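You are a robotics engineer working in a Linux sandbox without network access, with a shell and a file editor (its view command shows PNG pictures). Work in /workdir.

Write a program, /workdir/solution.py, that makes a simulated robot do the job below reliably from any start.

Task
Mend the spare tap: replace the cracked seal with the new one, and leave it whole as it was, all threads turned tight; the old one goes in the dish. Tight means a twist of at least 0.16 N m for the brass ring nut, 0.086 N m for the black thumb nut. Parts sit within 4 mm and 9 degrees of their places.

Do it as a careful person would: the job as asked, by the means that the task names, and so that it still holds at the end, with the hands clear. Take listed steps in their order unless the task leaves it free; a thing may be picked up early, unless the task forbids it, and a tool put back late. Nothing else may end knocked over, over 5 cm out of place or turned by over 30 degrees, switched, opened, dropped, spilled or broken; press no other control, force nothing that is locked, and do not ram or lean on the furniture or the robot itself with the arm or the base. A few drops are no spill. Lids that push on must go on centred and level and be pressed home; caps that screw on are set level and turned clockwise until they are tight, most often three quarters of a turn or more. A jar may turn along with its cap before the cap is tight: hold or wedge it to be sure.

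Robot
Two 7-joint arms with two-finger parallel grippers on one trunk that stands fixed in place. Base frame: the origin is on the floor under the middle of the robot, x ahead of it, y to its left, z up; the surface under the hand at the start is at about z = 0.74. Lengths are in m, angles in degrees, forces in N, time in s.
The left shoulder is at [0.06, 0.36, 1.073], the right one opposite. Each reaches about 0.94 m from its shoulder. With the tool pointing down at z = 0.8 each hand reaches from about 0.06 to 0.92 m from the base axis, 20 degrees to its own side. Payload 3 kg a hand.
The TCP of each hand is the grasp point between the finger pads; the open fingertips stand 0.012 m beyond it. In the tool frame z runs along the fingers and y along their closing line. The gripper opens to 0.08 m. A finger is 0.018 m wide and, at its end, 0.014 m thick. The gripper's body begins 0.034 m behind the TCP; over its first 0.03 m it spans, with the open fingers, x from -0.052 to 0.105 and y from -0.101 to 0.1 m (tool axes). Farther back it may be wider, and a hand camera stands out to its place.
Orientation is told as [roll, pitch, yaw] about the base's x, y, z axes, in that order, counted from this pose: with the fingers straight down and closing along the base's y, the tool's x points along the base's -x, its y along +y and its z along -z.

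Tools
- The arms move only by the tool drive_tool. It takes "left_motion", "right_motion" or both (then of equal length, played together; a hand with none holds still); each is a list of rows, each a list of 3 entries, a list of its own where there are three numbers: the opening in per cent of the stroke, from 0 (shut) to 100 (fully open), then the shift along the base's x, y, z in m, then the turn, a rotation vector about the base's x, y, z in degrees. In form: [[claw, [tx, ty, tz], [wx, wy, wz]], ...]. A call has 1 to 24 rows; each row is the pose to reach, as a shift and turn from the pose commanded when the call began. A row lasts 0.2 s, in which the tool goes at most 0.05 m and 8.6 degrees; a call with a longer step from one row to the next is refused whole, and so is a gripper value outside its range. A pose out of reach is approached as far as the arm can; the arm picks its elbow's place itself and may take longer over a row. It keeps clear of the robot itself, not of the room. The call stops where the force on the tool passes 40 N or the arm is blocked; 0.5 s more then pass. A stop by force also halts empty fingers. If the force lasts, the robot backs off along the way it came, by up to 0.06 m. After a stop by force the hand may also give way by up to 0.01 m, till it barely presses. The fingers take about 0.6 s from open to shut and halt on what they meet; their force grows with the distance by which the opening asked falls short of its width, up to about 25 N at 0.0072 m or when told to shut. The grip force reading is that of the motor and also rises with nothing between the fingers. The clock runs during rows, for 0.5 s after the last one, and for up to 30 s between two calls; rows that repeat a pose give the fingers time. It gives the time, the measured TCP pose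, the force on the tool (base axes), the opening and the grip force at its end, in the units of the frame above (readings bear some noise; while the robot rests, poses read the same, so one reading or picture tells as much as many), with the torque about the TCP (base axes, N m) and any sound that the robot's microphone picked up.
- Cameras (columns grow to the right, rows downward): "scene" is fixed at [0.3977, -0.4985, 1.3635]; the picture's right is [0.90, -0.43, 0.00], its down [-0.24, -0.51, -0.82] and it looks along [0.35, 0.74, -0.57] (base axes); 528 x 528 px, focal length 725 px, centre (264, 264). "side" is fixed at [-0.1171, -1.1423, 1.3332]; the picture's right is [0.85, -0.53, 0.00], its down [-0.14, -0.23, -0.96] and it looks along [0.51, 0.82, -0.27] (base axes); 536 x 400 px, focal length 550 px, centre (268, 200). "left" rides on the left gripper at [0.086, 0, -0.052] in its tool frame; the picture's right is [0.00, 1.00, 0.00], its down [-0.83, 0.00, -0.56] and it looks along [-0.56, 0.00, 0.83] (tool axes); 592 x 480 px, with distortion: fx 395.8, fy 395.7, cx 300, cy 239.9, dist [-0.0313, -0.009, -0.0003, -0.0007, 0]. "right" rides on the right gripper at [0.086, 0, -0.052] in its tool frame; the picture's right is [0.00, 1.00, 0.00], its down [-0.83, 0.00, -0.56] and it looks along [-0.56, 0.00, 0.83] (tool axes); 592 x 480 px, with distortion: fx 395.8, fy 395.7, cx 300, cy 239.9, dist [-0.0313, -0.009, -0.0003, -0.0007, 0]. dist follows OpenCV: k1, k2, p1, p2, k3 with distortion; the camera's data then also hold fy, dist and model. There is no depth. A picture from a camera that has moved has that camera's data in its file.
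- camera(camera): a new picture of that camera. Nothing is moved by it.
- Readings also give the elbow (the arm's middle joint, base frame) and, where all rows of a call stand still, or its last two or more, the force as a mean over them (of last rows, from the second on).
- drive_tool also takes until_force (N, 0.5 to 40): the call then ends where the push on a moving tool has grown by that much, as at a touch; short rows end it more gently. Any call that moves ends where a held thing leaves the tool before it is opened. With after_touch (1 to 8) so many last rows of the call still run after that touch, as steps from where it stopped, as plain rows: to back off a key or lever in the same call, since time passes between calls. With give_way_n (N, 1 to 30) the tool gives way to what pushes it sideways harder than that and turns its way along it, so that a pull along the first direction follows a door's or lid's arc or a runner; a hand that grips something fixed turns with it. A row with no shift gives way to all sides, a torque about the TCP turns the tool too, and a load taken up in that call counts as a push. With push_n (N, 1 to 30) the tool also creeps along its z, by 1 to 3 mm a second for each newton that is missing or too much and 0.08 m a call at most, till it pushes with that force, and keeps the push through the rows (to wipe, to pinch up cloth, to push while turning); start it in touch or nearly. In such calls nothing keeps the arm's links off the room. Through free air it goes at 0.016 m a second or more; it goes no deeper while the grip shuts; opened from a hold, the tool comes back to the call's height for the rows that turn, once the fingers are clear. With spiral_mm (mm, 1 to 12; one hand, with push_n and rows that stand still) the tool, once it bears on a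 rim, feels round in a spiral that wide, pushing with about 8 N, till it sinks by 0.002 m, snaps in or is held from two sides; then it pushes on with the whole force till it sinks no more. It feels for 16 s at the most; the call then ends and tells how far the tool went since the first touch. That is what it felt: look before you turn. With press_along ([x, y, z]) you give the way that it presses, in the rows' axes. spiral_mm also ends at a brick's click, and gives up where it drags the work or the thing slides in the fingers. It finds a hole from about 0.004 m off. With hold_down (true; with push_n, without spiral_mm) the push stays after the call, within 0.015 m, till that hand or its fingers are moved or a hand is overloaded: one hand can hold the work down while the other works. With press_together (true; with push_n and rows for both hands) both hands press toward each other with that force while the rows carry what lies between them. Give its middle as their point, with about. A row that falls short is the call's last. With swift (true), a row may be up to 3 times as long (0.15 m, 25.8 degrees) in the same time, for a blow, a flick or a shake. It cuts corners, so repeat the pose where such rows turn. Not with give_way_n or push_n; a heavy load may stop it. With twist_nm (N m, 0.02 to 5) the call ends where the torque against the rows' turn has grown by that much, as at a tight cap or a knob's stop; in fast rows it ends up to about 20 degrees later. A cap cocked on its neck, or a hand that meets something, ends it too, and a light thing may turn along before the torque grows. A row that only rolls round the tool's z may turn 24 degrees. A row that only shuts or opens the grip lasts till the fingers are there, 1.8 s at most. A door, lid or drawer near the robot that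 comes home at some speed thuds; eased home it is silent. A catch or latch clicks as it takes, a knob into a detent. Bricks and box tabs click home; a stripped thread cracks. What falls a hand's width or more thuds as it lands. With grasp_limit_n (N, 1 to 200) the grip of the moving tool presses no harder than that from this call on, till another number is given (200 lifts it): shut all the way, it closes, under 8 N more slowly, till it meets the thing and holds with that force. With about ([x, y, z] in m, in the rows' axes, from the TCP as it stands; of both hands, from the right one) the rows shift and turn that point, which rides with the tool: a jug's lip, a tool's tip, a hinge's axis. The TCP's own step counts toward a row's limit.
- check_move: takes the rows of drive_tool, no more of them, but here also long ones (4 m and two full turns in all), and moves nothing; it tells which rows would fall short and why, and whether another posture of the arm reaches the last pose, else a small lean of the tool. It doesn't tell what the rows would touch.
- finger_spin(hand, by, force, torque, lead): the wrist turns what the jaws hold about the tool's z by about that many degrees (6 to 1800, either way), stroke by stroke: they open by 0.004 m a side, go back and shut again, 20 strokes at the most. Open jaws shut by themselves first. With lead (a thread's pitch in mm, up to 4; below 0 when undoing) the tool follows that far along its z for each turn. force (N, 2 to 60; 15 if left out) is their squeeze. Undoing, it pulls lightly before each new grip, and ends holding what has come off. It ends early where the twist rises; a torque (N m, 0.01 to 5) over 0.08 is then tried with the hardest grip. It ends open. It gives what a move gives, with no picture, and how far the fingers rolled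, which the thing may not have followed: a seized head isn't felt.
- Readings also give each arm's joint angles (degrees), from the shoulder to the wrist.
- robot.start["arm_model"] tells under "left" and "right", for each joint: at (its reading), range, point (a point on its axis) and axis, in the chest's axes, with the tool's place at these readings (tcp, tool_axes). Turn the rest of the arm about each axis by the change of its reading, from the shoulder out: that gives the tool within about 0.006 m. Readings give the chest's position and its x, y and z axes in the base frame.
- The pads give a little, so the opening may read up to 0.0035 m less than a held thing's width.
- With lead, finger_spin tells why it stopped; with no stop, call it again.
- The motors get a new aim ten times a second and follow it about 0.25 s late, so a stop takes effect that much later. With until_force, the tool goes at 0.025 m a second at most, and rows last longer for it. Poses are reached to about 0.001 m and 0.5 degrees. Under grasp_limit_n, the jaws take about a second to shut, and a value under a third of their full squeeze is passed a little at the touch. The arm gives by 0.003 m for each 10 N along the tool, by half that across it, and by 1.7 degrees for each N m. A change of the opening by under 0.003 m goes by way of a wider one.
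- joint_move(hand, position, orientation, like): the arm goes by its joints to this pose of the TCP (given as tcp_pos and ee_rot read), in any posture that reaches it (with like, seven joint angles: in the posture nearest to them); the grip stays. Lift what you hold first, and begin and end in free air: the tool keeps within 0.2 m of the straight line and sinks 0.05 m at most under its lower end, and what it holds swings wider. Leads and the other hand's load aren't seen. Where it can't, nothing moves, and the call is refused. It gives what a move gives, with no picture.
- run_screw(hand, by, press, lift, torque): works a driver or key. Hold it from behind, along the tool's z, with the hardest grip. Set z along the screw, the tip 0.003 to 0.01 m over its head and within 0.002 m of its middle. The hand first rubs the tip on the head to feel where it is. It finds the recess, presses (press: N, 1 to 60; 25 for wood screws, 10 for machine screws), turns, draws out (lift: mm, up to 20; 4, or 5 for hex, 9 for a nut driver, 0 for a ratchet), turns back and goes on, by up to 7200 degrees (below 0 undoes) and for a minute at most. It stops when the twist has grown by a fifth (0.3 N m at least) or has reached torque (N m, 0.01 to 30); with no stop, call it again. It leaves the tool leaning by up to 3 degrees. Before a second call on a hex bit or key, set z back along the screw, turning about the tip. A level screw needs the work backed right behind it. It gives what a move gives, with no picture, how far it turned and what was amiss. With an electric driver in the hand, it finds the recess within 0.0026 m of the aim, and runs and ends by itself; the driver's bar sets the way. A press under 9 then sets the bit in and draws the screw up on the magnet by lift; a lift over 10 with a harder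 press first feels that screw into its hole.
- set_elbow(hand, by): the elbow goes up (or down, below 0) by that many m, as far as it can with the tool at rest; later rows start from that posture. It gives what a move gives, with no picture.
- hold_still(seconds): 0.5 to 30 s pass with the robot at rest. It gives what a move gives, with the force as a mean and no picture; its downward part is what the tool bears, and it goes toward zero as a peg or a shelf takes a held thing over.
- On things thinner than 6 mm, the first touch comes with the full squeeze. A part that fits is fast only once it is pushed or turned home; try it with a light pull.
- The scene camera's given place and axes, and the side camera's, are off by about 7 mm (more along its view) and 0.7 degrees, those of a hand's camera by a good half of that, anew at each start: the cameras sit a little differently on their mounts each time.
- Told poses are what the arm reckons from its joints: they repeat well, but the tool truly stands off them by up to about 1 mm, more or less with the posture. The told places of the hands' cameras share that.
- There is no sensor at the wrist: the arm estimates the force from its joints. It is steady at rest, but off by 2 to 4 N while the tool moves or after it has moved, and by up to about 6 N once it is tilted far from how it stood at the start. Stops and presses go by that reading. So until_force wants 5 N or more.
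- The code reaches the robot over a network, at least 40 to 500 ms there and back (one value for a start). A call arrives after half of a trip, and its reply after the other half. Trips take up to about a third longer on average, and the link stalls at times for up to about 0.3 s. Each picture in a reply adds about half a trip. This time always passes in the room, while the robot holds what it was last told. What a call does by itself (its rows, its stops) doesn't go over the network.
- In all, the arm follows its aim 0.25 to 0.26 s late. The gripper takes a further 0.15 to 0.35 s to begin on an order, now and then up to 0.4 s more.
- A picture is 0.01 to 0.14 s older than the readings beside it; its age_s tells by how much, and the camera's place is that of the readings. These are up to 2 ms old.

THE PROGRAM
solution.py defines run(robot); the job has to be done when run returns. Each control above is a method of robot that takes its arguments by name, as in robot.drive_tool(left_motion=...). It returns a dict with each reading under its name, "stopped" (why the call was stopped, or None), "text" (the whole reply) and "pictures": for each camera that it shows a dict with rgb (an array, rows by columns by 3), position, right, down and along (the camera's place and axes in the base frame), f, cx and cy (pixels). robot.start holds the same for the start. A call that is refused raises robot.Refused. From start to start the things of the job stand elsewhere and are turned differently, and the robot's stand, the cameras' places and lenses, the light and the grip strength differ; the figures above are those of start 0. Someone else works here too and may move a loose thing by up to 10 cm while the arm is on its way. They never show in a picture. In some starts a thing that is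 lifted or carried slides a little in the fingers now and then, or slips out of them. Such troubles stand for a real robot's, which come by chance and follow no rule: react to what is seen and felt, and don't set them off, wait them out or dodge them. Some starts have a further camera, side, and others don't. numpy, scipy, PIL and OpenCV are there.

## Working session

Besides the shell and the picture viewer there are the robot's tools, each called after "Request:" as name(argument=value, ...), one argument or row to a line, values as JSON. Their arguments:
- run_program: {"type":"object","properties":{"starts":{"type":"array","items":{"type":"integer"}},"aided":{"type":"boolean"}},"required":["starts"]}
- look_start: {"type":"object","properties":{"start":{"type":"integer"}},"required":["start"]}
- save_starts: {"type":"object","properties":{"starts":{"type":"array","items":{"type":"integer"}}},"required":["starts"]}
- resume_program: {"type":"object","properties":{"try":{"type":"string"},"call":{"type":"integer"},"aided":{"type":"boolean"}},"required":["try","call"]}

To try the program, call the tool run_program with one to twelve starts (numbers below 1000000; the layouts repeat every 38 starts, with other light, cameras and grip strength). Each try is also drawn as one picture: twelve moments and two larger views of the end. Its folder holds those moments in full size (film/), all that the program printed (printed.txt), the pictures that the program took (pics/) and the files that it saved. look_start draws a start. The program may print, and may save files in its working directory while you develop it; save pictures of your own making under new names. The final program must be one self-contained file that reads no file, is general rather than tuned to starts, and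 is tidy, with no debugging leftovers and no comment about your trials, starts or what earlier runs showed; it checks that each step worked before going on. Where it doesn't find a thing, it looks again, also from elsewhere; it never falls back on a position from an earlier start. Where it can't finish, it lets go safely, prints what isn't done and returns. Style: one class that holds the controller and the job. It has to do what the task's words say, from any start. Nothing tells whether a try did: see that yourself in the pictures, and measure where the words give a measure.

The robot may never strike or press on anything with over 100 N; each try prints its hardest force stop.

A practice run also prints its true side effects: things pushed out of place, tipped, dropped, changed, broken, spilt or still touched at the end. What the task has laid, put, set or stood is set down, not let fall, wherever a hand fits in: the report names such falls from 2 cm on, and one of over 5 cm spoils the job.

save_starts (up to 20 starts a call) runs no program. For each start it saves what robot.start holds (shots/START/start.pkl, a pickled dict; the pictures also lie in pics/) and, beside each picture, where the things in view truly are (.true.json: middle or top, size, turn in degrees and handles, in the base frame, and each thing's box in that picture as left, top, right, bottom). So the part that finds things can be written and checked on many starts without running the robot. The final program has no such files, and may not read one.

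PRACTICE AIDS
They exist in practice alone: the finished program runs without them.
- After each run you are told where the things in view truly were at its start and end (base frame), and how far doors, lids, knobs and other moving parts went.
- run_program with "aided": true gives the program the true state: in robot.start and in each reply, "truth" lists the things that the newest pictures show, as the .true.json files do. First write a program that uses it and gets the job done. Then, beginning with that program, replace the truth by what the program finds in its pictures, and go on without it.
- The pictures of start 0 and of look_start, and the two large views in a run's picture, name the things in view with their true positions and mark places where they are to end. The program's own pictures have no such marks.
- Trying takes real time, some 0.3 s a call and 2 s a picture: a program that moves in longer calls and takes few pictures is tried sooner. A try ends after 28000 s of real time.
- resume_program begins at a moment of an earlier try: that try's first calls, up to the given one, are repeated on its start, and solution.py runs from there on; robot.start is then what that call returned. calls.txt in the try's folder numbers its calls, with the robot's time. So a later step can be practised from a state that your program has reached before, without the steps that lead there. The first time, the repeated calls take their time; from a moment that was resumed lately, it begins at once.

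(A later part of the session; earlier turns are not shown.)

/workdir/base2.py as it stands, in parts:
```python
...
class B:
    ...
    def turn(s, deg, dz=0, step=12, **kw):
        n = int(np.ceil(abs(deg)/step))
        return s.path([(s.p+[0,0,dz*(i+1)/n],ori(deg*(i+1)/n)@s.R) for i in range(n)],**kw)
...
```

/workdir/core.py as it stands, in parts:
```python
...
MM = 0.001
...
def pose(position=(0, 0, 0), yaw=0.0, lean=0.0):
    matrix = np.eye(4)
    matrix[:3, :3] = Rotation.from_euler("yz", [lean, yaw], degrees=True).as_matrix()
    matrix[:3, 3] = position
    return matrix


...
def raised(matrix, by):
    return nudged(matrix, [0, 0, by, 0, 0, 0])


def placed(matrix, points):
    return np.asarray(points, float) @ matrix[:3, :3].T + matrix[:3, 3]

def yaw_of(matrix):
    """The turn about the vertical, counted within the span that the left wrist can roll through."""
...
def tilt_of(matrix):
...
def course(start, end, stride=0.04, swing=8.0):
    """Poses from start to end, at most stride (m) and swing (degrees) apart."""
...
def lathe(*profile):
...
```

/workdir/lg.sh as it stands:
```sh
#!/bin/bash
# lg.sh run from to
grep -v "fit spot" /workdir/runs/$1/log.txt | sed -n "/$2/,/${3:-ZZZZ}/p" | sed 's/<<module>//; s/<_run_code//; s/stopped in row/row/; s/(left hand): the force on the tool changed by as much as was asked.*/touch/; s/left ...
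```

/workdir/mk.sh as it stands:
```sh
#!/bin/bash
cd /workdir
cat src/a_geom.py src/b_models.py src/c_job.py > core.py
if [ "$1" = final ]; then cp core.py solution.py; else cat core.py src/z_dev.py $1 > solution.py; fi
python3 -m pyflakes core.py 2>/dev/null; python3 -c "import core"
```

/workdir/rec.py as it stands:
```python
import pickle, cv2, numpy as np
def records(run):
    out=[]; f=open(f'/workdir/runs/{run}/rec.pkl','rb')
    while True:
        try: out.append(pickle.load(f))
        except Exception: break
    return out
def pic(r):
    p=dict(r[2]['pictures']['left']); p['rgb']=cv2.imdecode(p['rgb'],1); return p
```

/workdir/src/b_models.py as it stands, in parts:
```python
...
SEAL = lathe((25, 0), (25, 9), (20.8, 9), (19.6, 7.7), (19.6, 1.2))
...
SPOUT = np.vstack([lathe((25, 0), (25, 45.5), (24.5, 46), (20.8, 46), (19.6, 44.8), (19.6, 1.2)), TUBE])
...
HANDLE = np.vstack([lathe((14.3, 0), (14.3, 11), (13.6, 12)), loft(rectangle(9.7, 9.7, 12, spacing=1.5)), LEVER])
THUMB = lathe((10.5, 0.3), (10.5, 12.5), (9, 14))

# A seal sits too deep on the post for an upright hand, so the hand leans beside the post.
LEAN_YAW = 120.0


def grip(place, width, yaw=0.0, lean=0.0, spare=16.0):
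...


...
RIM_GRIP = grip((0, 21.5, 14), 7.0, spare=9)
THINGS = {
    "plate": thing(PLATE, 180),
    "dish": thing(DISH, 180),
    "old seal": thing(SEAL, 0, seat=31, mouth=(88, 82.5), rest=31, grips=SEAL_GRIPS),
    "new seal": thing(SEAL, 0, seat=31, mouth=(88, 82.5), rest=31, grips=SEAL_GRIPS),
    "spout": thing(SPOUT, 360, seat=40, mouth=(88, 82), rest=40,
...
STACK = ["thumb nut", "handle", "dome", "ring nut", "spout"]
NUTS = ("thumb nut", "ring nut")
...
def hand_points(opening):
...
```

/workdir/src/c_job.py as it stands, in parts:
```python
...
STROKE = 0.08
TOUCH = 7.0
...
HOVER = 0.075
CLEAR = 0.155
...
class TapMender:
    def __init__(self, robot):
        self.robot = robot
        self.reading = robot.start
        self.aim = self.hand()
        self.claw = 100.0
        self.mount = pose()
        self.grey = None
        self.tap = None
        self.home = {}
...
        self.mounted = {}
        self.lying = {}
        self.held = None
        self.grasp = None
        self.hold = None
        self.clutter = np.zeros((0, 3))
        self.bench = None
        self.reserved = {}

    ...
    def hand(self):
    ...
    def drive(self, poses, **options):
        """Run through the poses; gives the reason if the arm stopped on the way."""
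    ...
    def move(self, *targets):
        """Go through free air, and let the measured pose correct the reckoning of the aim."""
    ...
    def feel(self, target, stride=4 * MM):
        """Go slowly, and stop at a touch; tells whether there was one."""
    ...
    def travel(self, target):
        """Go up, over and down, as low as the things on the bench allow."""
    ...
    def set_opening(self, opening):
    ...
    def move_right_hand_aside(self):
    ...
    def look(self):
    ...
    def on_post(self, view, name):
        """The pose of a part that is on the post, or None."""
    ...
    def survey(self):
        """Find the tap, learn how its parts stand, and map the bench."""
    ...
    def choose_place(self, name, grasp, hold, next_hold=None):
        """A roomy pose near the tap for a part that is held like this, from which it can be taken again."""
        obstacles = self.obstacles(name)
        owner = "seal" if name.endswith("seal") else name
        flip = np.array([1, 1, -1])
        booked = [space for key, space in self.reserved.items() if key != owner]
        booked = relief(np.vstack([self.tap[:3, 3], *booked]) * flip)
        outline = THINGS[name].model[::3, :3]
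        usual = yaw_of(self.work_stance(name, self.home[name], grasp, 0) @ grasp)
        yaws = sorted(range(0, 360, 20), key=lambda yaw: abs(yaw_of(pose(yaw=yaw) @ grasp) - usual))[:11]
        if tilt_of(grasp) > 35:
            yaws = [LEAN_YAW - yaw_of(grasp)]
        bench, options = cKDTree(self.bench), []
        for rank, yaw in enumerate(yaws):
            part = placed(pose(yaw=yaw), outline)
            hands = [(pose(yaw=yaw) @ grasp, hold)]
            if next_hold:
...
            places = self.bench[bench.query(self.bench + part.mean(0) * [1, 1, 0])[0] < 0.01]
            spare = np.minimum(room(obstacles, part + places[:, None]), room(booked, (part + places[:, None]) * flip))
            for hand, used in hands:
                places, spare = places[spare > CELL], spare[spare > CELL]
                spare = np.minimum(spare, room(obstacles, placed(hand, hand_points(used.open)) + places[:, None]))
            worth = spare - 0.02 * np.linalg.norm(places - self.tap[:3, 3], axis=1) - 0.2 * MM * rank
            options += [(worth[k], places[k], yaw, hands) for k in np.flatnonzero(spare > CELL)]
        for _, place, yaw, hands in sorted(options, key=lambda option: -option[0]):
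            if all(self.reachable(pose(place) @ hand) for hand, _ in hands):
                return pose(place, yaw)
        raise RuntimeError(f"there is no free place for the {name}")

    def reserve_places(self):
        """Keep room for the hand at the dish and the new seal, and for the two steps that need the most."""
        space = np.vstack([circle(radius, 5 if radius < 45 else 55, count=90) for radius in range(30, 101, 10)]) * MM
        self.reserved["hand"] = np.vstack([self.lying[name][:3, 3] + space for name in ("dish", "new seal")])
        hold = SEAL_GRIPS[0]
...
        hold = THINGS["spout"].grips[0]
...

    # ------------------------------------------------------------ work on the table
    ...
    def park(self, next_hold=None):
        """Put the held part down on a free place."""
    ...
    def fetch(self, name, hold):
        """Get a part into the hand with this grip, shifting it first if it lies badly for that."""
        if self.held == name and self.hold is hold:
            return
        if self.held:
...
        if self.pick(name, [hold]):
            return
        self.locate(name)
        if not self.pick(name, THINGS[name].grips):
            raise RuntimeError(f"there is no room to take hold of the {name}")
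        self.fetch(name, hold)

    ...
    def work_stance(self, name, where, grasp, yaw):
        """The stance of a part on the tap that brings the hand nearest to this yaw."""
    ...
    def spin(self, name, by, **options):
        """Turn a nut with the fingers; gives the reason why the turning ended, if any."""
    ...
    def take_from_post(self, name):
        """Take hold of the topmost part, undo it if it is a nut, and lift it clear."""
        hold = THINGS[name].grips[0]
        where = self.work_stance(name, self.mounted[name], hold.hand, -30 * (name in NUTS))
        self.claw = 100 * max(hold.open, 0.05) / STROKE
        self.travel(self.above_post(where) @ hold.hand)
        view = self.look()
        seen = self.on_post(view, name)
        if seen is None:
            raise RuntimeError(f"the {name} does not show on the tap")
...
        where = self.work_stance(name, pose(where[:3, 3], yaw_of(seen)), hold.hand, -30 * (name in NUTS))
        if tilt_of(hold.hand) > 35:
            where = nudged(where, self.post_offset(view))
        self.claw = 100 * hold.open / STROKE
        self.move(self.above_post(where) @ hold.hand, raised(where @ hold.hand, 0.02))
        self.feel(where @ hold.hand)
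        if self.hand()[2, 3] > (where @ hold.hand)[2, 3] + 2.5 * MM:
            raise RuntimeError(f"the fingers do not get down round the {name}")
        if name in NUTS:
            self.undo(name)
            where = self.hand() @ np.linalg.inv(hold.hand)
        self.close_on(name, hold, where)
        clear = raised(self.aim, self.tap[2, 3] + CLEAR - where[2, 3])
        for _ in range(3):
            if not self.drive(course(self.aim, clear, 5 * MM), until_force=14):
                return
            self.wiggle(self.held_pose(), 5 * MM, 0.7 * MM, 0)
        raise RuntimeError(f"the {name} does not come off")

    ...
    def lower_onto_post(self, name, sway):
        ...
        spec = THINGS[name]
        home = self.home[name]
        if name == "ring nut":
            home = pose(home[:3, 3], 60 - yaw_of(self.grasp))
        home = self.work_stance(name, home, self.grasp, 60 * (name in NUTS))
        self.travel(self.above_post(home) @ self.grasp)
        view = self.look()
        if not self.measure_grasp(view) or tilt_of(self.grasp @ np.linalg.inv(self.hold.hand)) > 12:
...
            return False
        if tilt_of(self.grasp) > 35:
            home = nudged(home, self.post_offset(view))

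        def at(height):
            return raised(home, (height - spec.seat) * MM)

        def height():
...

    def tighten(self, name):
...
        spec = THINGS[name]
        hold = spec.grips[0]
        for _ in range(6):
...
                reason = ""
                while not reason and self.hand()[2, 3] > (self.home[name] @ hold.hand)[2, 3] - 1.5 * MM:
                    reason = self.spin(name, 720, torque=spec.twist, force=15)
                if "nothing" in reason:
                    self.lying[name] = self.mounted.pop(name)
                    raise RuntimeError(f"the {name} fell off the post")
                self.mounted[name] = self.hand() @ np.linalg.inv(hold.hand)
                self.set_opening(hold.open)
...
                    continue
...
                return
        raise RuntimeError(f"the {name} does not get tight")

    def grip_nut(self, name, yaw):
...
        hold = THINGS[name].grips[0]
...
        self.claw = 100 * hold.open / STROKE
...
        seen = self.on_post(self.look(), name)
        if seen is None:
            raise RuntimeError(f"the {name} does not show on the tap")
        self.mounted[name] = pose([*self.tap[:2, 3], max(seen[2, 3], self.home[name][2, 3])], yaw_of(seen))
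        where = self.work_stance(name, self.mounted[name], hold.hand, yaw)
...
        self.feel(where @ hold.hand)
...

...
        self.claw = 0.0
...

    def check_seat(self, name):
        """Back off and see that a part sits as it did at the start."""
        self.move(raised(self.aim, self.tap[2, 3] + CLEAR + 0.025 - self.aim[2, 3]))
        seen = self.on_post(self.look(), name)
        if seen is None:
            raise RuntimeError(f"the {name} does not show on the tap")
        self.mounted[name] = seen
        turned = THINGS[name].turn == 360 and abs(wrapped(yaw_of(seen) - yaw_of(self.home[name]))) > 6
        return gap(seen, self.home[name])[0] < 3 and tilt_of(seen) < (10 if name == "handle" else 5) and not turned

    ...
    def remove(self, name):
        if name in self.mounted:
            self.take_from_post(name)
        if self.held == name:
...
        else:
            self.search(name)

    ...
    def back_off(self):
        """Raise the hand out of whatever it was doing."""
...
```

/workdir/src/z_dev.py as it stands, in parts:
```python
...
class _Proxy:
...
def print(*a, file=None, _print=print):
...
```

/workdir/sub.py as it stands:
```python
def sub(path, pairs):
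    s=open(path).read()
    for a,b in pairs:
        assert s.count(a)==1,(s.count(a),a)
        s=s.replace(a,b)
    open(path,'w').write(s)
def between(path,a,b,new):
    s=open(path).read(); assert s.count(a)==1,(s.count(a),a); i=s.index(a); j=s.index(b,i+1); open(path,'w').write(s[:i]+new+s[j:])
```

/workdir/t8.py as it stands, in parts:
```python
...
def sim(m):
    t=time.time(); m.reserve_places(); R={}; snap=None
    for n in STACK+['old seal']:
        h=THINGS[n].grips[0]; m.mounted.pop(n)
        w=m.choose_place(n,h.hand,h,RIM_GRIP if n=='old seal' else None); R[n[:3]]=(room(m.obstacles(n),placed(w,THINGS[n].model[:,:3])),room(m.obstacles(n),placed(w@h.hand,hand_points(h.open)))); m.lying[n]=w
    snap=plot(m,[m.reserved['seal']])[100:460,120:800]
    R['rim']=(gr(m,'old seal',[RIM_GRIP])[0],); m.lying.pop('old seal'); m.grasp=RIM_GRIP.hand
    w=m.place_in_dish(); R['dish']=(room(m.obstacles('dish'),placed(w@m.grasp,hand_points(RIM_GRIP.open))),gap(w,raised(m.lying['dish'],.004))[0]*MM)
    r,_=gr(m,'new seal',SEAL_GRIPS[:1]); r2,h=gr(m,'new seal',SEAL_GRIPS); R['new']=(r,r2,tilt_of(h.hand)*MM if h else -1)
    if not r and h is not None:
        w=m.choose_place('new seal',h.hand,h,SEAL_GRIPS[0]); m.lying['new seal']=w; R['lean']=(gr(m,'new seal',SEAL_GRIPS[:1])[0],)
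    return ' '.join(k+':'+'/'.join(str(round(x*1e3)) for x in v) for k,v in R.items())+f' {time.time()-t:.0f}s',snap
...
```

```bash
cd /workdir && python3 - <<'E'
from sub import *
J='src/c_job.py'
sub(J,[('''            if next_hold:
                hands.append((pose(yaw=LEAN_YAW) @ next_hold.hand, next_hold))
''','''            if next_hold:
                hands.append((pose(yaw=yaw if THINGS[name].turn else next_hold.stance) @ next_hold.hand, next_hold))
'''),
('''        where = self.choose_place("old seal", hold.hand, hold)
        self.reserved["seal"] = np.vstack([placed(where @ hold.hand, hand_points(hold.open)), placed(where, SEAL[:, :3])])
        hold = THINGS["spout"].grips[0]
        self.reserved["spout"] = placed(self.choose_place("spout", hold.hand, hold), SPOUT[:, :3])
''','''        place = self.choose_place("old seal", hold.hand, hold, RIM_GRIP)[:3, 3]
        hands = [placed(pose(place, used.stance) @ used.hand, hand_points(used.open)) for used in (hold, RIM_GRIP)]
        self.reserved["seal"] = np.vstack([*hands, place + SEAL[:, :3]])
        hold = THINGS["spout"].grips[0]
        self.reserved["spout"] = placed(self.choose_place("spout", hold.hand, hold), SPOUT[:, :3] * [1, 1, 0])
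'''),
('''            self.park(hold if tilt_of(hold.hand) > 35 else None)
        if self.pick''','''            self.park(hold)
        if self.pick'''),
('self.park(self.hold if tilt_of(self.grasp) > 35 else None)','self.park(self.hold)'),
('''        if self.held == name:
            self.park()
''','''        if self.held == name:
            self.park(RIM_GRIP if name == "old seal" else None)
'''),
('''        where = self.work_stance(name, pose(where[:3, 3], yaw_of(seen)), hold.hand, -30 * (name in NUTS))
''','''        self.first_seen.setdefault(name, seen)
        where = self.work_stance(name, pose(where[:3, 3], yaw_of(seen)), hold.hand, -30 * (name in NUTS))
'''),
('        self.mounted = {}\n','        self.first_seen = {}\n        self.mounted = {}\n'),
])
sub('src/b_models.py',[('''    """A way to hold a part: the hand's pose in the part's frame, the width held and the room left round it."""
    return SimpleNamespace(hand=pose(np.array(place) * MM, yaw, lean), width=width * MM, open=(width + spare) * MM)''',
'''    """A way to hold a part: the hand's pose in its frame, the widths held and open, and a round part's usual turn."""
    return SimpleNamespace(hand=pose(np.array(place) * MM, yaw, lean), width=width * MM, open=(width + spare) * MM,
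                           stance=LEAN_YAW if lean > 35 else LEAN_YAW - 180)'''),
('''# A seal sits too deep on the post for an upright hand, so the hand leans beside the post.
LEAN_YAW = 120.0
''',''),
('''def grip(''','''# A seal sits too deep on the post for an upright hand, so the hand leans beside the post.
LEAN_YAW = 120.0


def grip('''),
('THUMB = lathe((10.5, 0.3), (10.5, 12.5), (9, 14))\n\n\n','THUMB = lathe((10.5, 0.3), (10.5, 12.5), (9, 14))\n\n')])
between(J,'    def tighten(','    def check_seat(','''    def tighten(self, name):
        """Run a nut down with the fingers, and finish it with firm turns of the wrist."""
        spec = THINGS[name]
        hold = spec.grips[0]
        for _ in range(6):
            if self.grip_nut(name, 60) > 0.5 * MM:
                reason = ""
                while not reason and self.hand()[2, 3] > (self.home[name] @ hold.hand)[2, 3] - 1.5 * MM:
                    reason = self.spin(name, 720, torque=spec.twist, force=15)
                if "nothing" in reason:
                    self.lying[name] = self.mounted.pop(name)
                    raise RuntimeError(f"the {name} fell off the post")
                self.mounted[name] = self.hand() @ np.linalg.inv(hold.hand)
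                self.set_opening(hold.open)
                if self.grip_nut(name, 60) > 1.0 * MM:
                    continue
            if self.proves_tight(name):
                return
        raise RuntimeError(f"the {name} does not get tight")

    def grip_nut(self, name, yaw):
        """Look at a nut on its thread and bring the open fingers round it; gives its height over its seat."""
        hold = THINGS[name].grips[0]
        self.mounted[name] = pose([*self.tap[:2, 3], self.mounted[name][2, 3]], yaw_of(self.mounted[name]))
        where = self.work_stance(name, pose(self.mounted[name][:3, 3]), hold.hand, 0)
        self.claw = 100 * hold.open / STROKE
        self.move(raised(self.aim, max(0, where[2, 3] + 0.045 - self.aim[2, 3])))
        self.travel(raised(where @ hold.hand, 0.031))
        seen = self.on_post(self.look(), name)
        if seen is None:
            raise RuntimeError(f"the {name} does not show on the tap")
        self.mounted[name] = pose([*self.tap[:2, 3], max(seen[2, 3], self.home[name][2, 3])], yaw_of(seen))
        where = self.work_stance(name, self.mounted[name], hold.hand, yaw)
        self.move(raised(where @ hold.hand, 0.025))
        self.feel(where @ hold.hand)
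        return seen[2, 3] - self.first_seen[name][2, 3]

    def wrench(self, name, angle, swing, **options):
        """Shut the fingers on a nut and turn them clockwise; tells whether the twist stopped them."""
        self.claw = 0.0
        self.drive([self.aim], grasp_limit_n=FIRM_GRIP)
        stopped = self.drive(course(self.aim, self.aim @ pose(yaw=-angle), swing=swing), **options)
        self.set_opening(THINGS[name].grips[0].open)
        return bool(stopped)

    def proves_tight(self, name):
        """Whether a nut stands firm against more than the twist asked for.

        The wrist's torque reading is too coarse for small twists. So the ring nut is turned until the
        reading rises well beyond its error, and the thumb nut until the firmly shut fingers slip on
        it, which shows when it sinks much less than they have turned.
        """
        if name == "ring nut":
            return any(self.wrench(name, 47, 2, twist_nm=PLAIN_TWIST) for _ in range(4))
        start, before = self.aim, self.mounted[name][2, 3]
        for _ in range(3):
            self.move(start)
            self.wrench(name, 180, 8)
        return self.grip_nut(name, 0) < 0.6 * MM and before - self.mounted[name][2, 3] < 0.8 * MM

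''')
sub(J,[('TOUCH = 7.0\n','TOUCH = 7.0\nFIRM_GRIP = 24.0\nPLAIN_TWIST = 0.5\n')])
sub('t8.py',[("w=m.choose_place(n,h.hand,h); R","w=m.choose_place(n,h.hand,h,RIM_GRIP if n=='old seal' else None); R")])
E
cat > src/y_exp.py <<'E'
def run(robot):
    global FIRM_GRIP
    m = TapMender(_Proxy(robot)); name = 'thumb nut'
    m.move_right_hand_aside(); m.survey(); m.reserve_places()
    m.first_seen = dict(m.home)
    m.claw = 50; m.travel(pose(m.tap[:3, 3] + [0, 0, 0.175]))
    for g in (12, 24, 200):
        FIRM_GRIP = g; print('h', m.grip_nut(name, 60) * 1e3); print('thumb grip', g); m.wrench(name, 180, 8)
    print('h', m.grip_nut(name, 60) * 1e3); FIRM_GRIP = 24
    m.back_off()
    for n in STACK[:3]: m.remove(n)
    name = 'ring nut'; m.travel(pose(m.tap[:3, 3] + [0, 0, 0.175]))
    print('h', m.grip_nut(name, 60) * 1e3)
    for tw in (0.5, 0.5): print('ring', tw, m.wrench(name, 47, 2, twist_nm=tw))
    m.grip_nut(name, -30); m.spin(name, -480); m.set_opening(0.066); m.mounted[name] = m.home[name]
    print('h', m.grip_nut(name, 60) * 1e3); print('loose', m.wrench(name, 47, 2, twist_nm=0.5))
    m.tighten(name)
    FIRM_GRIP = 200
    for tw in (0.5, 0.8, 1.2, 2.0):
        print('h', m.grip_nut(name, 60) * 1e3); print('ring', tw, m.wrench(name, 47, 2, twist_nm=tw))
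E
./mk.sh src/y_exp.py; timeout 200 python3 t8.py "[8,14,15,19,28,33,37]" a.pkl | sed 's/:21\/21/:ok/g; s/  */ /g'
```

```text
8 [0.795 0.115] seal[-93. -97.] dish[-57. 161.] thu:ok han:ok dom:ok rin:9/12 spo:3/6 old:ok rim:21 dish:15/5 new:0/18/0 lean:21 15s
14 [0.795 0.115] seal[-107. -86.] dish[-35. 189.] thu:ok han:ok dom:15/15 rin:18/21 spo:12/21 old:21/15 rim:21 dish:21/2 new:0/21/18 lean:18 14s
15 [0.795 0.215] seal[ -91. -147.] dish[-86. 156.] thu:ok han:ok dom:ok rin:21/12 spo:12/12 old:ok rim:21 dish:21/2 new:0/21/0 lean:21 15s
19 [0.795 0.115] seal[-124. -47.] dish[-92. 160.] thu:ok han:ok dom:ok rin:18/21 spo:6/21 old:ok rim:21 dish:21/2 new:0/21/0 lean:21 15s
28 [0.795 0.115] seal[-96. -42.] dish[-129. 95.] thu:ok han:ok dom:ok rin:21/12 spo:6/21 old:21/18 rim:21 dish:21/2 new:0/18/18 lean:21 16s
33 [0.795 0.115] seal[-134. -51.] dish[-113. 78.] thu:ok han:ok dom:ok rin:15/12 spo:18/9 old:21/18 rim:21 dish:21/2 new:0/15/0 lean:18 13s
37 [0.795 0.115] seal[-113. -148.] dish[-117. 144.] thu:ok han:ok dom:21/15 rin:21/12 spo:12/15 old:21/18 rim:21 dish:21/2 new:0/21/0 lean:18 14s
```

Request:
run_program(
  starts=[7],
  aided=true,
)

```text
start 7: the program ran to its end; ended at 597 s after 178 calls; force stops 0; side effects: none; picture: runs/028_start7/film.png
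truly, at the start (base frame, m): new seal middle [0.75, -0.009, 0.744], turned 17.0 degrees; swivel spout middle [0.759, 0.063, 0.814], turned -125.0 degrees; chrome handle middle [0.761, 0.115, 0.858], turned -90.0 degrees; brass ring nut middle [0.795, 0.115, 0.832], turned -90.0 degrees; chrome dome middle [0.795, 0.115, 0.845], turned -90.0 degrees; black thumb nut middle [0.795, 0.115, 0.871], turned -90.0 degrees; cracked seal middle [0.795, 0.115, 0.775], turned -90.0 degrees; dish inside top [0.748, 0.287, 0.744], turned -91.0 degrees; short siphon middle [0.76, -0.17, 0.827], turned -90.0 degrees; air valve middle [0.64, -0.19, 0.756], turned -90.0 degrees; wooden valve holder middle [0.64, -0.19, 0.748], turned -90.0 degrees; neck gasket middle [0.635, -0.285, 0.747], turned -90.0 degrees; pump chamber middle [0.725, -0.27, 0.764], turned -90.0 degrees; wooden siphon holder middle [0.76, -0.17, 0.77], turned -90.0 degrees; small pump flask middle [0.76, -0.423, 0.817], turned -90.0 degrees; flask spout middle [0.616, -0.405, 0.751], turned -170.0 degrees
truly, at the end (base frame, m): new seal middle [0.75, -0.009, 0.744], turned 17.0 degrees; swivel spout middle [0.759, 0.063, 0.814], turned -125.0 degrees; chrome handle middle [0.581, 0.305, 0.746], turned -90.0 degrees; brass ring nut middle [0.795, 0.115, 0.832], turned -90.0 degrees; chrome dome middle [0.685, 0.125, 0.746], turned -110.0 degrees; black thumb nut middle [0.664, 0.284, 0.747], turned -146.0 degrees; cracked seal middle [0.795, 0.115, 0.775], turned -90.0 degrees; dish inside top [0.748, 0.287, 0.744], turned -91.0 degrees; dish middle [0.748, 0.287, 0.751], turned -91.0 degrees; tap leaflet middle [0.94, 0.277, 0.883], turned -90.0 degrees; short siphon middle [0.76, -0.17, 0.827],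 turned -90.0 degrees; wooden siphon holder middle [0.76, -0.17, 0.77], turned -90.0 degrees; air valve middle [0.64, -0.19, 0.756], turned -90.0 degrees; wooden valve holder middle [0.64, -0.19, 0.748], turned -90.0 degrees; flask leaflet middle [0.957, -0.245, 0.883], turned -90.0 degrees; pump chamber middle [0.725, -0.27, 0.764], turned -90.0 degrees
truly, parts that move: door lever turns from 0 (shut) to 40 (open) degrees: -0 at the start, -0 to -0 on the way, -0 at the end
h 0.21003132869401586
thumb grip 12
h -0.09665725253260593
thumb grip 24
h 0.07772954048435032
thumb grip 200
h -0.2946493165759678
h 0.114427040085463
ring 0.5 True
ring 0.5 True
h 1.8975890563982523
loose False
h 0.0723256018098084
ring 0.5 True
h 0.18043044245741324
ring 0.8 True
h -0.08706150885295916
ring 1.2 True
h 0.10468098596971842
ring 2.0 False
```

```bash
cd /workdir; ./lg.sh 028_start7 "== h 0.21" | grep -E "^ T (ring|thumb|spout)|^==|spin|wrench|heard" | grep -v set_opening | cut -c1-135
```

```text
== h 0.21003132869401586
== thumb grip 12
#37 74s wrench n1 grasp=12 p[794.5 114 878.9] r[0 0 59.9] F[-0 1 -0] Tz-0.11 w20.4 
#38 79s wrench n23 p[794.4 113.9 879.3] r[0 -0.3 -120.2] F[-2 -0 0] Tz-0.18 w20.4 
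 T thumb nut [795 115 871] y-106 t0 f0.864
== h -0.09665725253260593
== thumb grip 24
#45 92s wrench n1 grasp=24 p[794.4 113.9 878.8] r[0 0.2 60.1] F[-0 -1 1] Tz-0.06 w20.4 
#46 97s wrench n23 p[794.1 113.5 878.9] r[-0.1 -0.2 -119.8] F[-3 0 -1] Tz-0.04 w20.1 
 T thumb nut [795 115 871] y-116 t0 f0.864
== h 0.07772954048435032
== thumb grip 200
#53 110s wrench n1 grasp=200 p[794.8 114.4 878.4] r[-0.2 0 59.9] F[-1 2 1] Tz-0.11 w19.8 
#54 116s wrench n23 p[794.2 113.8 878.2] r[-0.1 0.1 -120] F[-3 -1 -1] Tz-0.06 w20.1 
 T thumb nut [795 115 871] y-125 t0 f0.864
== h -0.2946493165759678
#67 209s spin by=-1200 lead=-1 p[795 114.4 882] r[-0.1 -0.2 89.9] F[-0 0 -1] Tz-0.25 w32.4 ['fingers rolled: -841'] 
 T thumb nut [795 115 873] y-57 t0 f0.866
#68 282s spin by=-1200 lead=-1 p[795 114.1 885] r[-0.1 -0.1 89.9] F[1 -1 -2] Tz-0.11 w32.4 ['fingers rolled: -900'] 
 T thumb nut [795 115 875] y123 t0 f0.868
#69 326s spin by=-1200 lead=-1 p[795 113.9 891.4] r[0.3 0 89.8] F[-0 -0 -2] Tz-0.27 w20.4 ['fingers rolled: -540'] STOP it has come off
 T thumb nut [795 115 880] y-56 t0 f0.873
 T thumb nut [795 115 899] y-56 t0 f0.892
 T thumb nut [666 284 819] y-146 t0 f0.812
 T thumb nut [663 285 773] y-146 t1 f0.766
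 T thumb nut [664 284 747] y-146 t0 f0.74
#97 373s take_from_post<remove n12 until=14 p[795.1 113.9 909.5] r[0 0.1 -0.2] F[1 0 -2] Tz-0.27 w45.9 ['heard: pop'] 
== h 0.114427040085463
#111 395s wrench n1 grasp=24 p[794 113.8 841] r[-0.1 -0.1 60.2] F[0 -1 0] Tz-0.15 w44.4 
#112 396s wrench n24 twist=0.5 p[794.1 114.1 841] r[-0.1 -0.1 59.1] F[1 0 -2] Tz-0.18 w44.4 STOP row 3 (left hand): the torque grew by 
== ring 0.5 True
#114 399s wrench n1 grasp=24 p[794.2 114.1 841.1] r[-0.1 -0.1 59.1] F[2 -1 -2] Tz-0.26 w44.4 
#115 400s wrench n24 twist=0.5 p[794.8 114.5 841] r[-0.1 -0.1 58.9] F[2 -1 -1] Tz-0.01 w44.7 STOP row 3 (left hand): the torque grew by
== ring 0.5 True
#122 459s spin by=-480 lead=-1.5 p[794.8 114.5 842] r[0 0.1 59.1] F[2 -1 -2] Tz-0.24 w67.5 ['fingers rolled: -480'] 
 T ring nut [795 115 834] y29 t0 f0.828
== h 1.8975890563982523
#129 472s wrench n1 grasp=24 p[794.2 113.8 842.3] r[0 0.1 59.7] F[-1 -0 -1] Tz-0.36 w44.4 
 T ring nut [795 115 834] y30 t0 f0.828
#130 477s wrench n24 twist=0.5 p[793.6 114.6 841.9] r[0 0.2 12.7] F[-6 1 -0] Tz-0.15 w44.4 
 T ring nut [795 115 834] y-17 t0 f0.828
== loose False
#137 518s spin<tighten by=720 lead=1.5 torqu=0.3 force=15 p[794.6 114.6 841.4] r[-0.2 0 -122.7] F[0 -1 -2] Tz-0.22 w67.2 ['fingers roll
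 T ring nut [795 115 832] y-90 t0 f0.826
#144 532s wrench n1 grasp=24 p[794.5 114 840.2] r[-0.1 0 60.1] F[2 -2 0] Tz-0.41 w44.4 
#145 533s wrench n24 twist=0.5 p[794.7 114.2 840.2] r[0 0 58.1] F[0 -0 -1] Tz0.01 w44.7 STOP row 4 (left hand): the torque grew by the 
== h 0.0723256018098084
#152 545s wrench n1 grasp=200 p[794.3 113.9 840.3] r[-0.1 0 59.9] F[2 0 -0] Tz-0.15 w44.4 
#153 546s wrench n24 twist=0.5 p[794.5 114.2 840.3] r[-0.1 0 59.4] F[1 -0 -1] Tz-0.15 w44.4 STOP row 3 (left hand): the torque grew by 
== ring 0.5 True
== h 0.18043044245741324
#160 558s wrench n1 grasp=200 p[794.6 114.1 840.5] r[0 0 59.9] F[-3 2 0] Tz-0.13 w44.4 
#161 559s wrench n24 twist=0.8 p[794.4 113.9 840.5] r[0.1 0.1 58.8] F[1 -0 -0] Tz-0.14 w44.4 STOP row 3 (left hand): the torque grew by
== ring 0.8 True
== h -0.08706150885295916
#168 572s wrench n1 grasp=200 p[794.4 114 839.9] r[0.3 -0.2 60] F[2 -1 -0] Tz-0.33 w44.4 
#169 576s wrench n24 twist=1.2 p[794.9 114.7 840.1] r[0.2 0 51.2] F[0 1 -1] Tz0.24 w47.1 STOP row 8 (left hand): the torque grew by the
== ring 1.2 True
== h 0.10468098596971842
#176 588s wrench n1 grasp=200 p[794.5 113.6 839.8] r[0.1 0 60] F[-2 2 1] Tz-0.35 w44.4 
#177 595s wrench n24 twist=2 p[793.2 114.4 839.4] r[0.2 0.3 12.8] F[-7 5 -2] Tz-0.47 w48.6 
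== ring 2 False
```

```bash
cd /workdir && python3 - <<'E'
from rec import *
for run in ('028_start7','027_start7','027_start1'):
    R=records(run); g=None; out=[]
    for k,r in enumerate(R[:-1]):
        if r[0]!='drive_tool' or 'left_motion' not in r[1]: continue
        m=r[1]['left_motion']; n=R[k+1]
        if n[0]=='drive_tool' and 'left_motion' in n[1] and m[-1][0]==0 and abs(m[-1][2][2])>0.4 and n[1]['left_motion'][0][0]>0:
            out.append(f"#{k} w{r[2]['left_grip_width']*1e3:.0f} N{r[2]['left_gripper_force']:.0f} turn{m[-1][2][2]:.0f} {'stop ' if r[2]['stopped'] else ''}dT={r[2]['left_wrist_torque'][2]-n[2]['left_wrist_torque'][2]:.2f}")
    print(run,*out,sep='\n  ')
E
```

```text
028_start7
  #38 w20 N11 turn180 dT=0.09
  #46 w20 N21 turn180 dT=0.10
  #54 w20 N31 turn180 dT=0.10
  #112 w44 N21 turn-47 stop dT=0.06
  #115 w45 N22 turn-47 stop dT=0.23
  #130 w44 N21 turn-47 dT=0.03
  #145 w45 N22 turn-47 stop dT=0.20
  #153 w44 N31 turn-47 stop dT=-0.11
  #161 w44 N32 turn-47 stop dT=0.01
  #169 w47 N32 turn-47 stop dT=0.41
  #177 w49 N32 turn-47 dT=-0.27
027_start7
  #45 w20 N32 turn0 dT=0.02
  #55 w20 N18 turn-23 dT=0.01
  #58 w20 N18 turn-23 dT=0.03
  #61 w20 N18 turn-24 dT=0.04
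  #64 w20 N18 turn-24 dT=0.09
  #72 w20 N18 turn-0 dT=0.07
  #94 w21 N6 turn-1 dT=0.05
  #104 w21 N12 turn-0 dT=-0.01
  #107 w20 N14 turn-23 dT=0.18
  #110 w20 N12 turn-24 dT=-0.06
  #113 w20 N15 turn-24 dT=0.03
  #123 w20 N18 turn-0 dT=0.09
  #135 w20 N31 turn1 dT=-0.19
027_start1
  #45 w20 N22 turn0 dT=-0.02
  #55 w20 N22 turn-23 stop dT=0.06
  #58 w20 N22 turn-23 stop dT=0.08
  #61 w20 N22 turn-24 stop dT=-0.01
  #64 w20 N22 turn-24 stop dT=0.10
  #72 w20 N22 turn-0 dT=0.06
  #94 w21 N7 turn-1 dT=0.05
  #104 w20 N13 turn-0 dT=0.10
  #107 w21 N12 turn-23 stop dT=-0.13
  #110 w21 N13 turn-24 stop dT=-0.12
  #113 w20 N12 turn-24 dT=0.12
  #123 w20 N22 turn-0 dT=0.11
  #135 w20 N22 turn1 dT=-0.07
```

```bash
cd /workdir && sed -i 's/^FIRM_GRIP = 24.0$//; s/grasp_limit_n=FIRM_GRIP/grasp_limit_n=200/' src/c_job.py && python3 - <<'E'
s=open('/workdir/src/c_job.py').read().replace('TOUCH = 7.0\n\n','TOUCH = 7.0\n'); open('/workdir/src/c_job.py','w').write(s)
E
cat > src/y_exp.py <<'E'
def run(robot):
    m = TapMender(_Proxy(robot)); name = 'thumb nut'
    m.move_right_hand_aside(); m.survey()
    m.first_seen = dict(m.home)
    m.claw = 50; m.travel(pose(m.tap[:3, 3] + [0, 0, 0.175]))
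    m.grip_nut(name, 60); start = m.aim
    m.wrench(name, 180, 8)
    for shut in (1, 0):
        m.move(start); tw = 0.25 if shut else 0.12; out = []
        for k in range(18):
            if shut: m.claw = 0.0; m.drive([m.aim], grasp_limit_n=200)
            s = m.drive(course(m.aim, m.aim @ pose(yaw=-9.9), swing=2), twist_nm=tw)
            out.append(f"{tw:.2f}{'S' if s else '-'}"); tw = max(0.02, tw + (0.03 if s else -0.03))
            if shut: g = m.reading['left_gripper_force']; m.set_opening(0.028)
        print('shut' if shut else 'open', g, *out); m.set_opening(0.036)
E
./mk.sh src/y_exp.py
```

```text
(no output)
```

Request:
run_program(
  starts=[1,7],
  aided=true,
)

```text
start 1: the program ran to its end; ended at 194 s after 115 calls; force stops 0; side effects: none; picture: runs/029_start1/film.png
truly, at the start (base frame, m): new seal middle [0.685, 0.039, 0.744], turned -109.0 degrees; swivel spout middle [0.759, 0.063, 0.814], turned -125.0 degrees; chrome handle middle [0.761, 0.115, 0.858], turned -90.0 degrees; brass ring nut middle [0.795, 0.115, 0.832], turned -90.0 degrees; chrome dome middle [0.795, 0.115, 0.845], turned -90.0 degrees; black thumb nut middle [0.795, 0.115, 0.871], turned -90.0 degrees; cracked seal middle [0.795, 0.115, 0.775], turned -90.0 degrees; dish inside top [0.705, 0.261, 0.744], turned -68.0 degrees; short siphon middle [0.76, -0.17, 0.827], turned -90.0 degrees; air valve middle [0.64, -0.19, 0.756], turned -90.0 degrees; wooden valve holder middle [0.64, -0.19, 0.748], turned -90.0 degrees; pump chamber middle [0.725, -0.27, 0.764], turned -90.0 degrees; neck gasket middle [0.635, -0.285, 0.747], turned -90.0 degrees; wooden siphon holder middle [0.76, -0.17, 0.77], turned -90.0 degrees; dish middle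 [0.705, 0.261, 0.751], turned -68.0 degrees; small pump flask middle [0.76, -0.423, 0.817], turned -90.0 degrees
truly, at the end (base frame, m): new seal middle [0.685, 0.039, 0.744], turned -109.0 degrees; swivel spout middle [0.759, 0.063, 0.814], turned -125.0 degrees; chrome handle middle [0.761, 0.115, 0.858], turned -90.0 degrees; brass ring nut middle [0.795, 0.115, 0.832], turned -90.0 degrees; chrome dome middle [0.795, 0.115, 0.845], turned -90.0 degrees; black thumb nut middle [0.795, 0.115, 0.871], turned -121.0 degrees; cracked seal middle [0.795, 0.115, 0.775], turned -90.0 degrees; dish inside top [0.705, 0.261, 0.744], turned -68.0 degrees; tap leaflet middle [0.95, 0.245, 0.883], turned -93.0 degrees; dish middle [0.705, 0.261, 0.751], turned -68.0 degrees; short siphon middle [0.76, -0.17, 0.827], turned -90.0 degrees; wooden siphon holder middle [0.76, -0.17, 0.77], turned -90.0 degrees; air valve middle [0.64, -0.19, 0.756], turned -90.0 degrees; wooden valve holder middle [0.64, -0.19, 0.748], turned -90.0 degrees; flask leaflet middle [0.957, -0.245, 0.883], turned -90.0 degrees; flask spout middle [0.616, -0.405, 0.751], turned -170.0 degrees
truly, parts that move: door lever turns from 0 (shut) to 40 (open) degrees: -0 at the start, -0 to -0 on the way, -0 at the end
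shut 22.4 0.25S 0.28S 0.31- 0.28- 0.25S 0.28- 0.25- 0.22S 0.25S 0.28- 0.25S 0.28- 0.25S 0.28- 0.25S 0.28- 0.25- 0.22S
open 22.4 0.12S 0.15- 0.12S 0.15- 0.12- 0.09- 0.06S 0.09- 0.06- 0.03S 0.06S 0.09- 0.06S 0.09S 0.12- 0.09S 0.12- 0.09S

start 7: the program ran to its end; ended at 187 s after 115 calls; force stops 0; side effects: none; picture: runs/029_start7/film.png
truly, at the start (base frame, m): new seal middle [0.75, -0.009, 0.744], turned 17.0 degrees; swivel spout middle [0.759, 0.063, 0.814], turned -125.0 degrees; chrome handle middle [0.761, 0.115, 0.858], turned -90.0 degrees; brass ring nut middle [0.795, 0.115, 0.832], turned -90.0 degrees; chrome dome middle [0.795, 0.115, 0.845], turned -90.0 degrees; black thumb nut middle [0.795, 0.115, 0.871], turned -90.0 degrees; cracked seal middle [0.795, 0.115, 0.775], turned -90.0 degrees; dish inside top [0.748, 0.287, 0.744], turned -91.0 degrees; short siphon middle [0.76, -0.17, 0.827], turned -90.0 degrees; air valve middle [0.64, -0.19, 0.756], turned -90.0 degrees; wooden valve holder middle [0.64, -0.19, 0.748], turned -90.0 degrees; neck gasket middle [0.635, -0.285, 0.747], turned -90.0 degrees; pump chamber middle [0.725, -0.27, 0.764], turned -90.0 degrees; wooden siphon holder middle [0.76, -0.17, 0.77], turned -90.0 degrees; small pump flask middle [0.76, -0.423, 0.817], turned -90.0 degrees; flask spout middle [0.616, -0.405, 0.751], turned -170.0 degrees
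truly, at the end (base frame, m): new seal middle [0.75, -0.009, 0.744], turned 17.0 degrees; swivel spout middle [0.759, 0.063, 0.814], turned -125.0 degrees; chrome handle middle [0.761, 0.115, 0.858], turned -90.0 degrees; brass ring nut middle [0.795, 0.115, 0.832], turned -90.0 degrees; chrome dome middle [0.795, 0.115, 0.845], turned -90.0 degrees; black thumb nut middle [0.795, 0.115, 0.871], turned -128.0 degrees; cracked seal middle [0.795, 0.115, 0.775], turned -90.0 degrees; dish inside top [0.748, 0.287, 0.744], turned -91.0 degrees; tap leaflet middle [0.94, 0.277, 0.883], turned -90.0 degrees; dish middle [0.748, 0.287, 0.751], turned -91.0 degrees; short siphon middle [0.76, -0.17, 0.827], turned -90.0 degrees; wooden siphon holder middle [0.76, -0.17, 0.77], turned -90.0 degrees; air valve middle [0.64, -0.19, 0.756], turned -90.0 degrees; wooden valve holder middle [0.64, -0.19, 0.748], turned -90.0 degrees; flask leaflet middle [0.957, -0.245, 0.883], turned -90.0 degrees; flask spout middle [0.616, -0.405, 0.751], turned -170.0 degrees
truly, parts that move: door lever turns from 0 (shut) to 40 (open) degrees: -0 at the start, -0 to -0 on the way, -0 at the end
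shut 31.0 0.25- 0.22- 0.19- 0.16- 0.13S 0.16S 0.19S 0.22S 0.25- 0.22- 0.19- 0.16S 0.19S 0.22S 0.25- 0.22- 0.19S 0.22S
open 31.0 0.12- 0.09- 0.06- 0.03- 0.02- 0.02- 0.02- 0.02- 0.02- 0.02- 0.02- 0.02- 0.02- 0.02- 0.02- 0.02- 0.02- 0.02-
```

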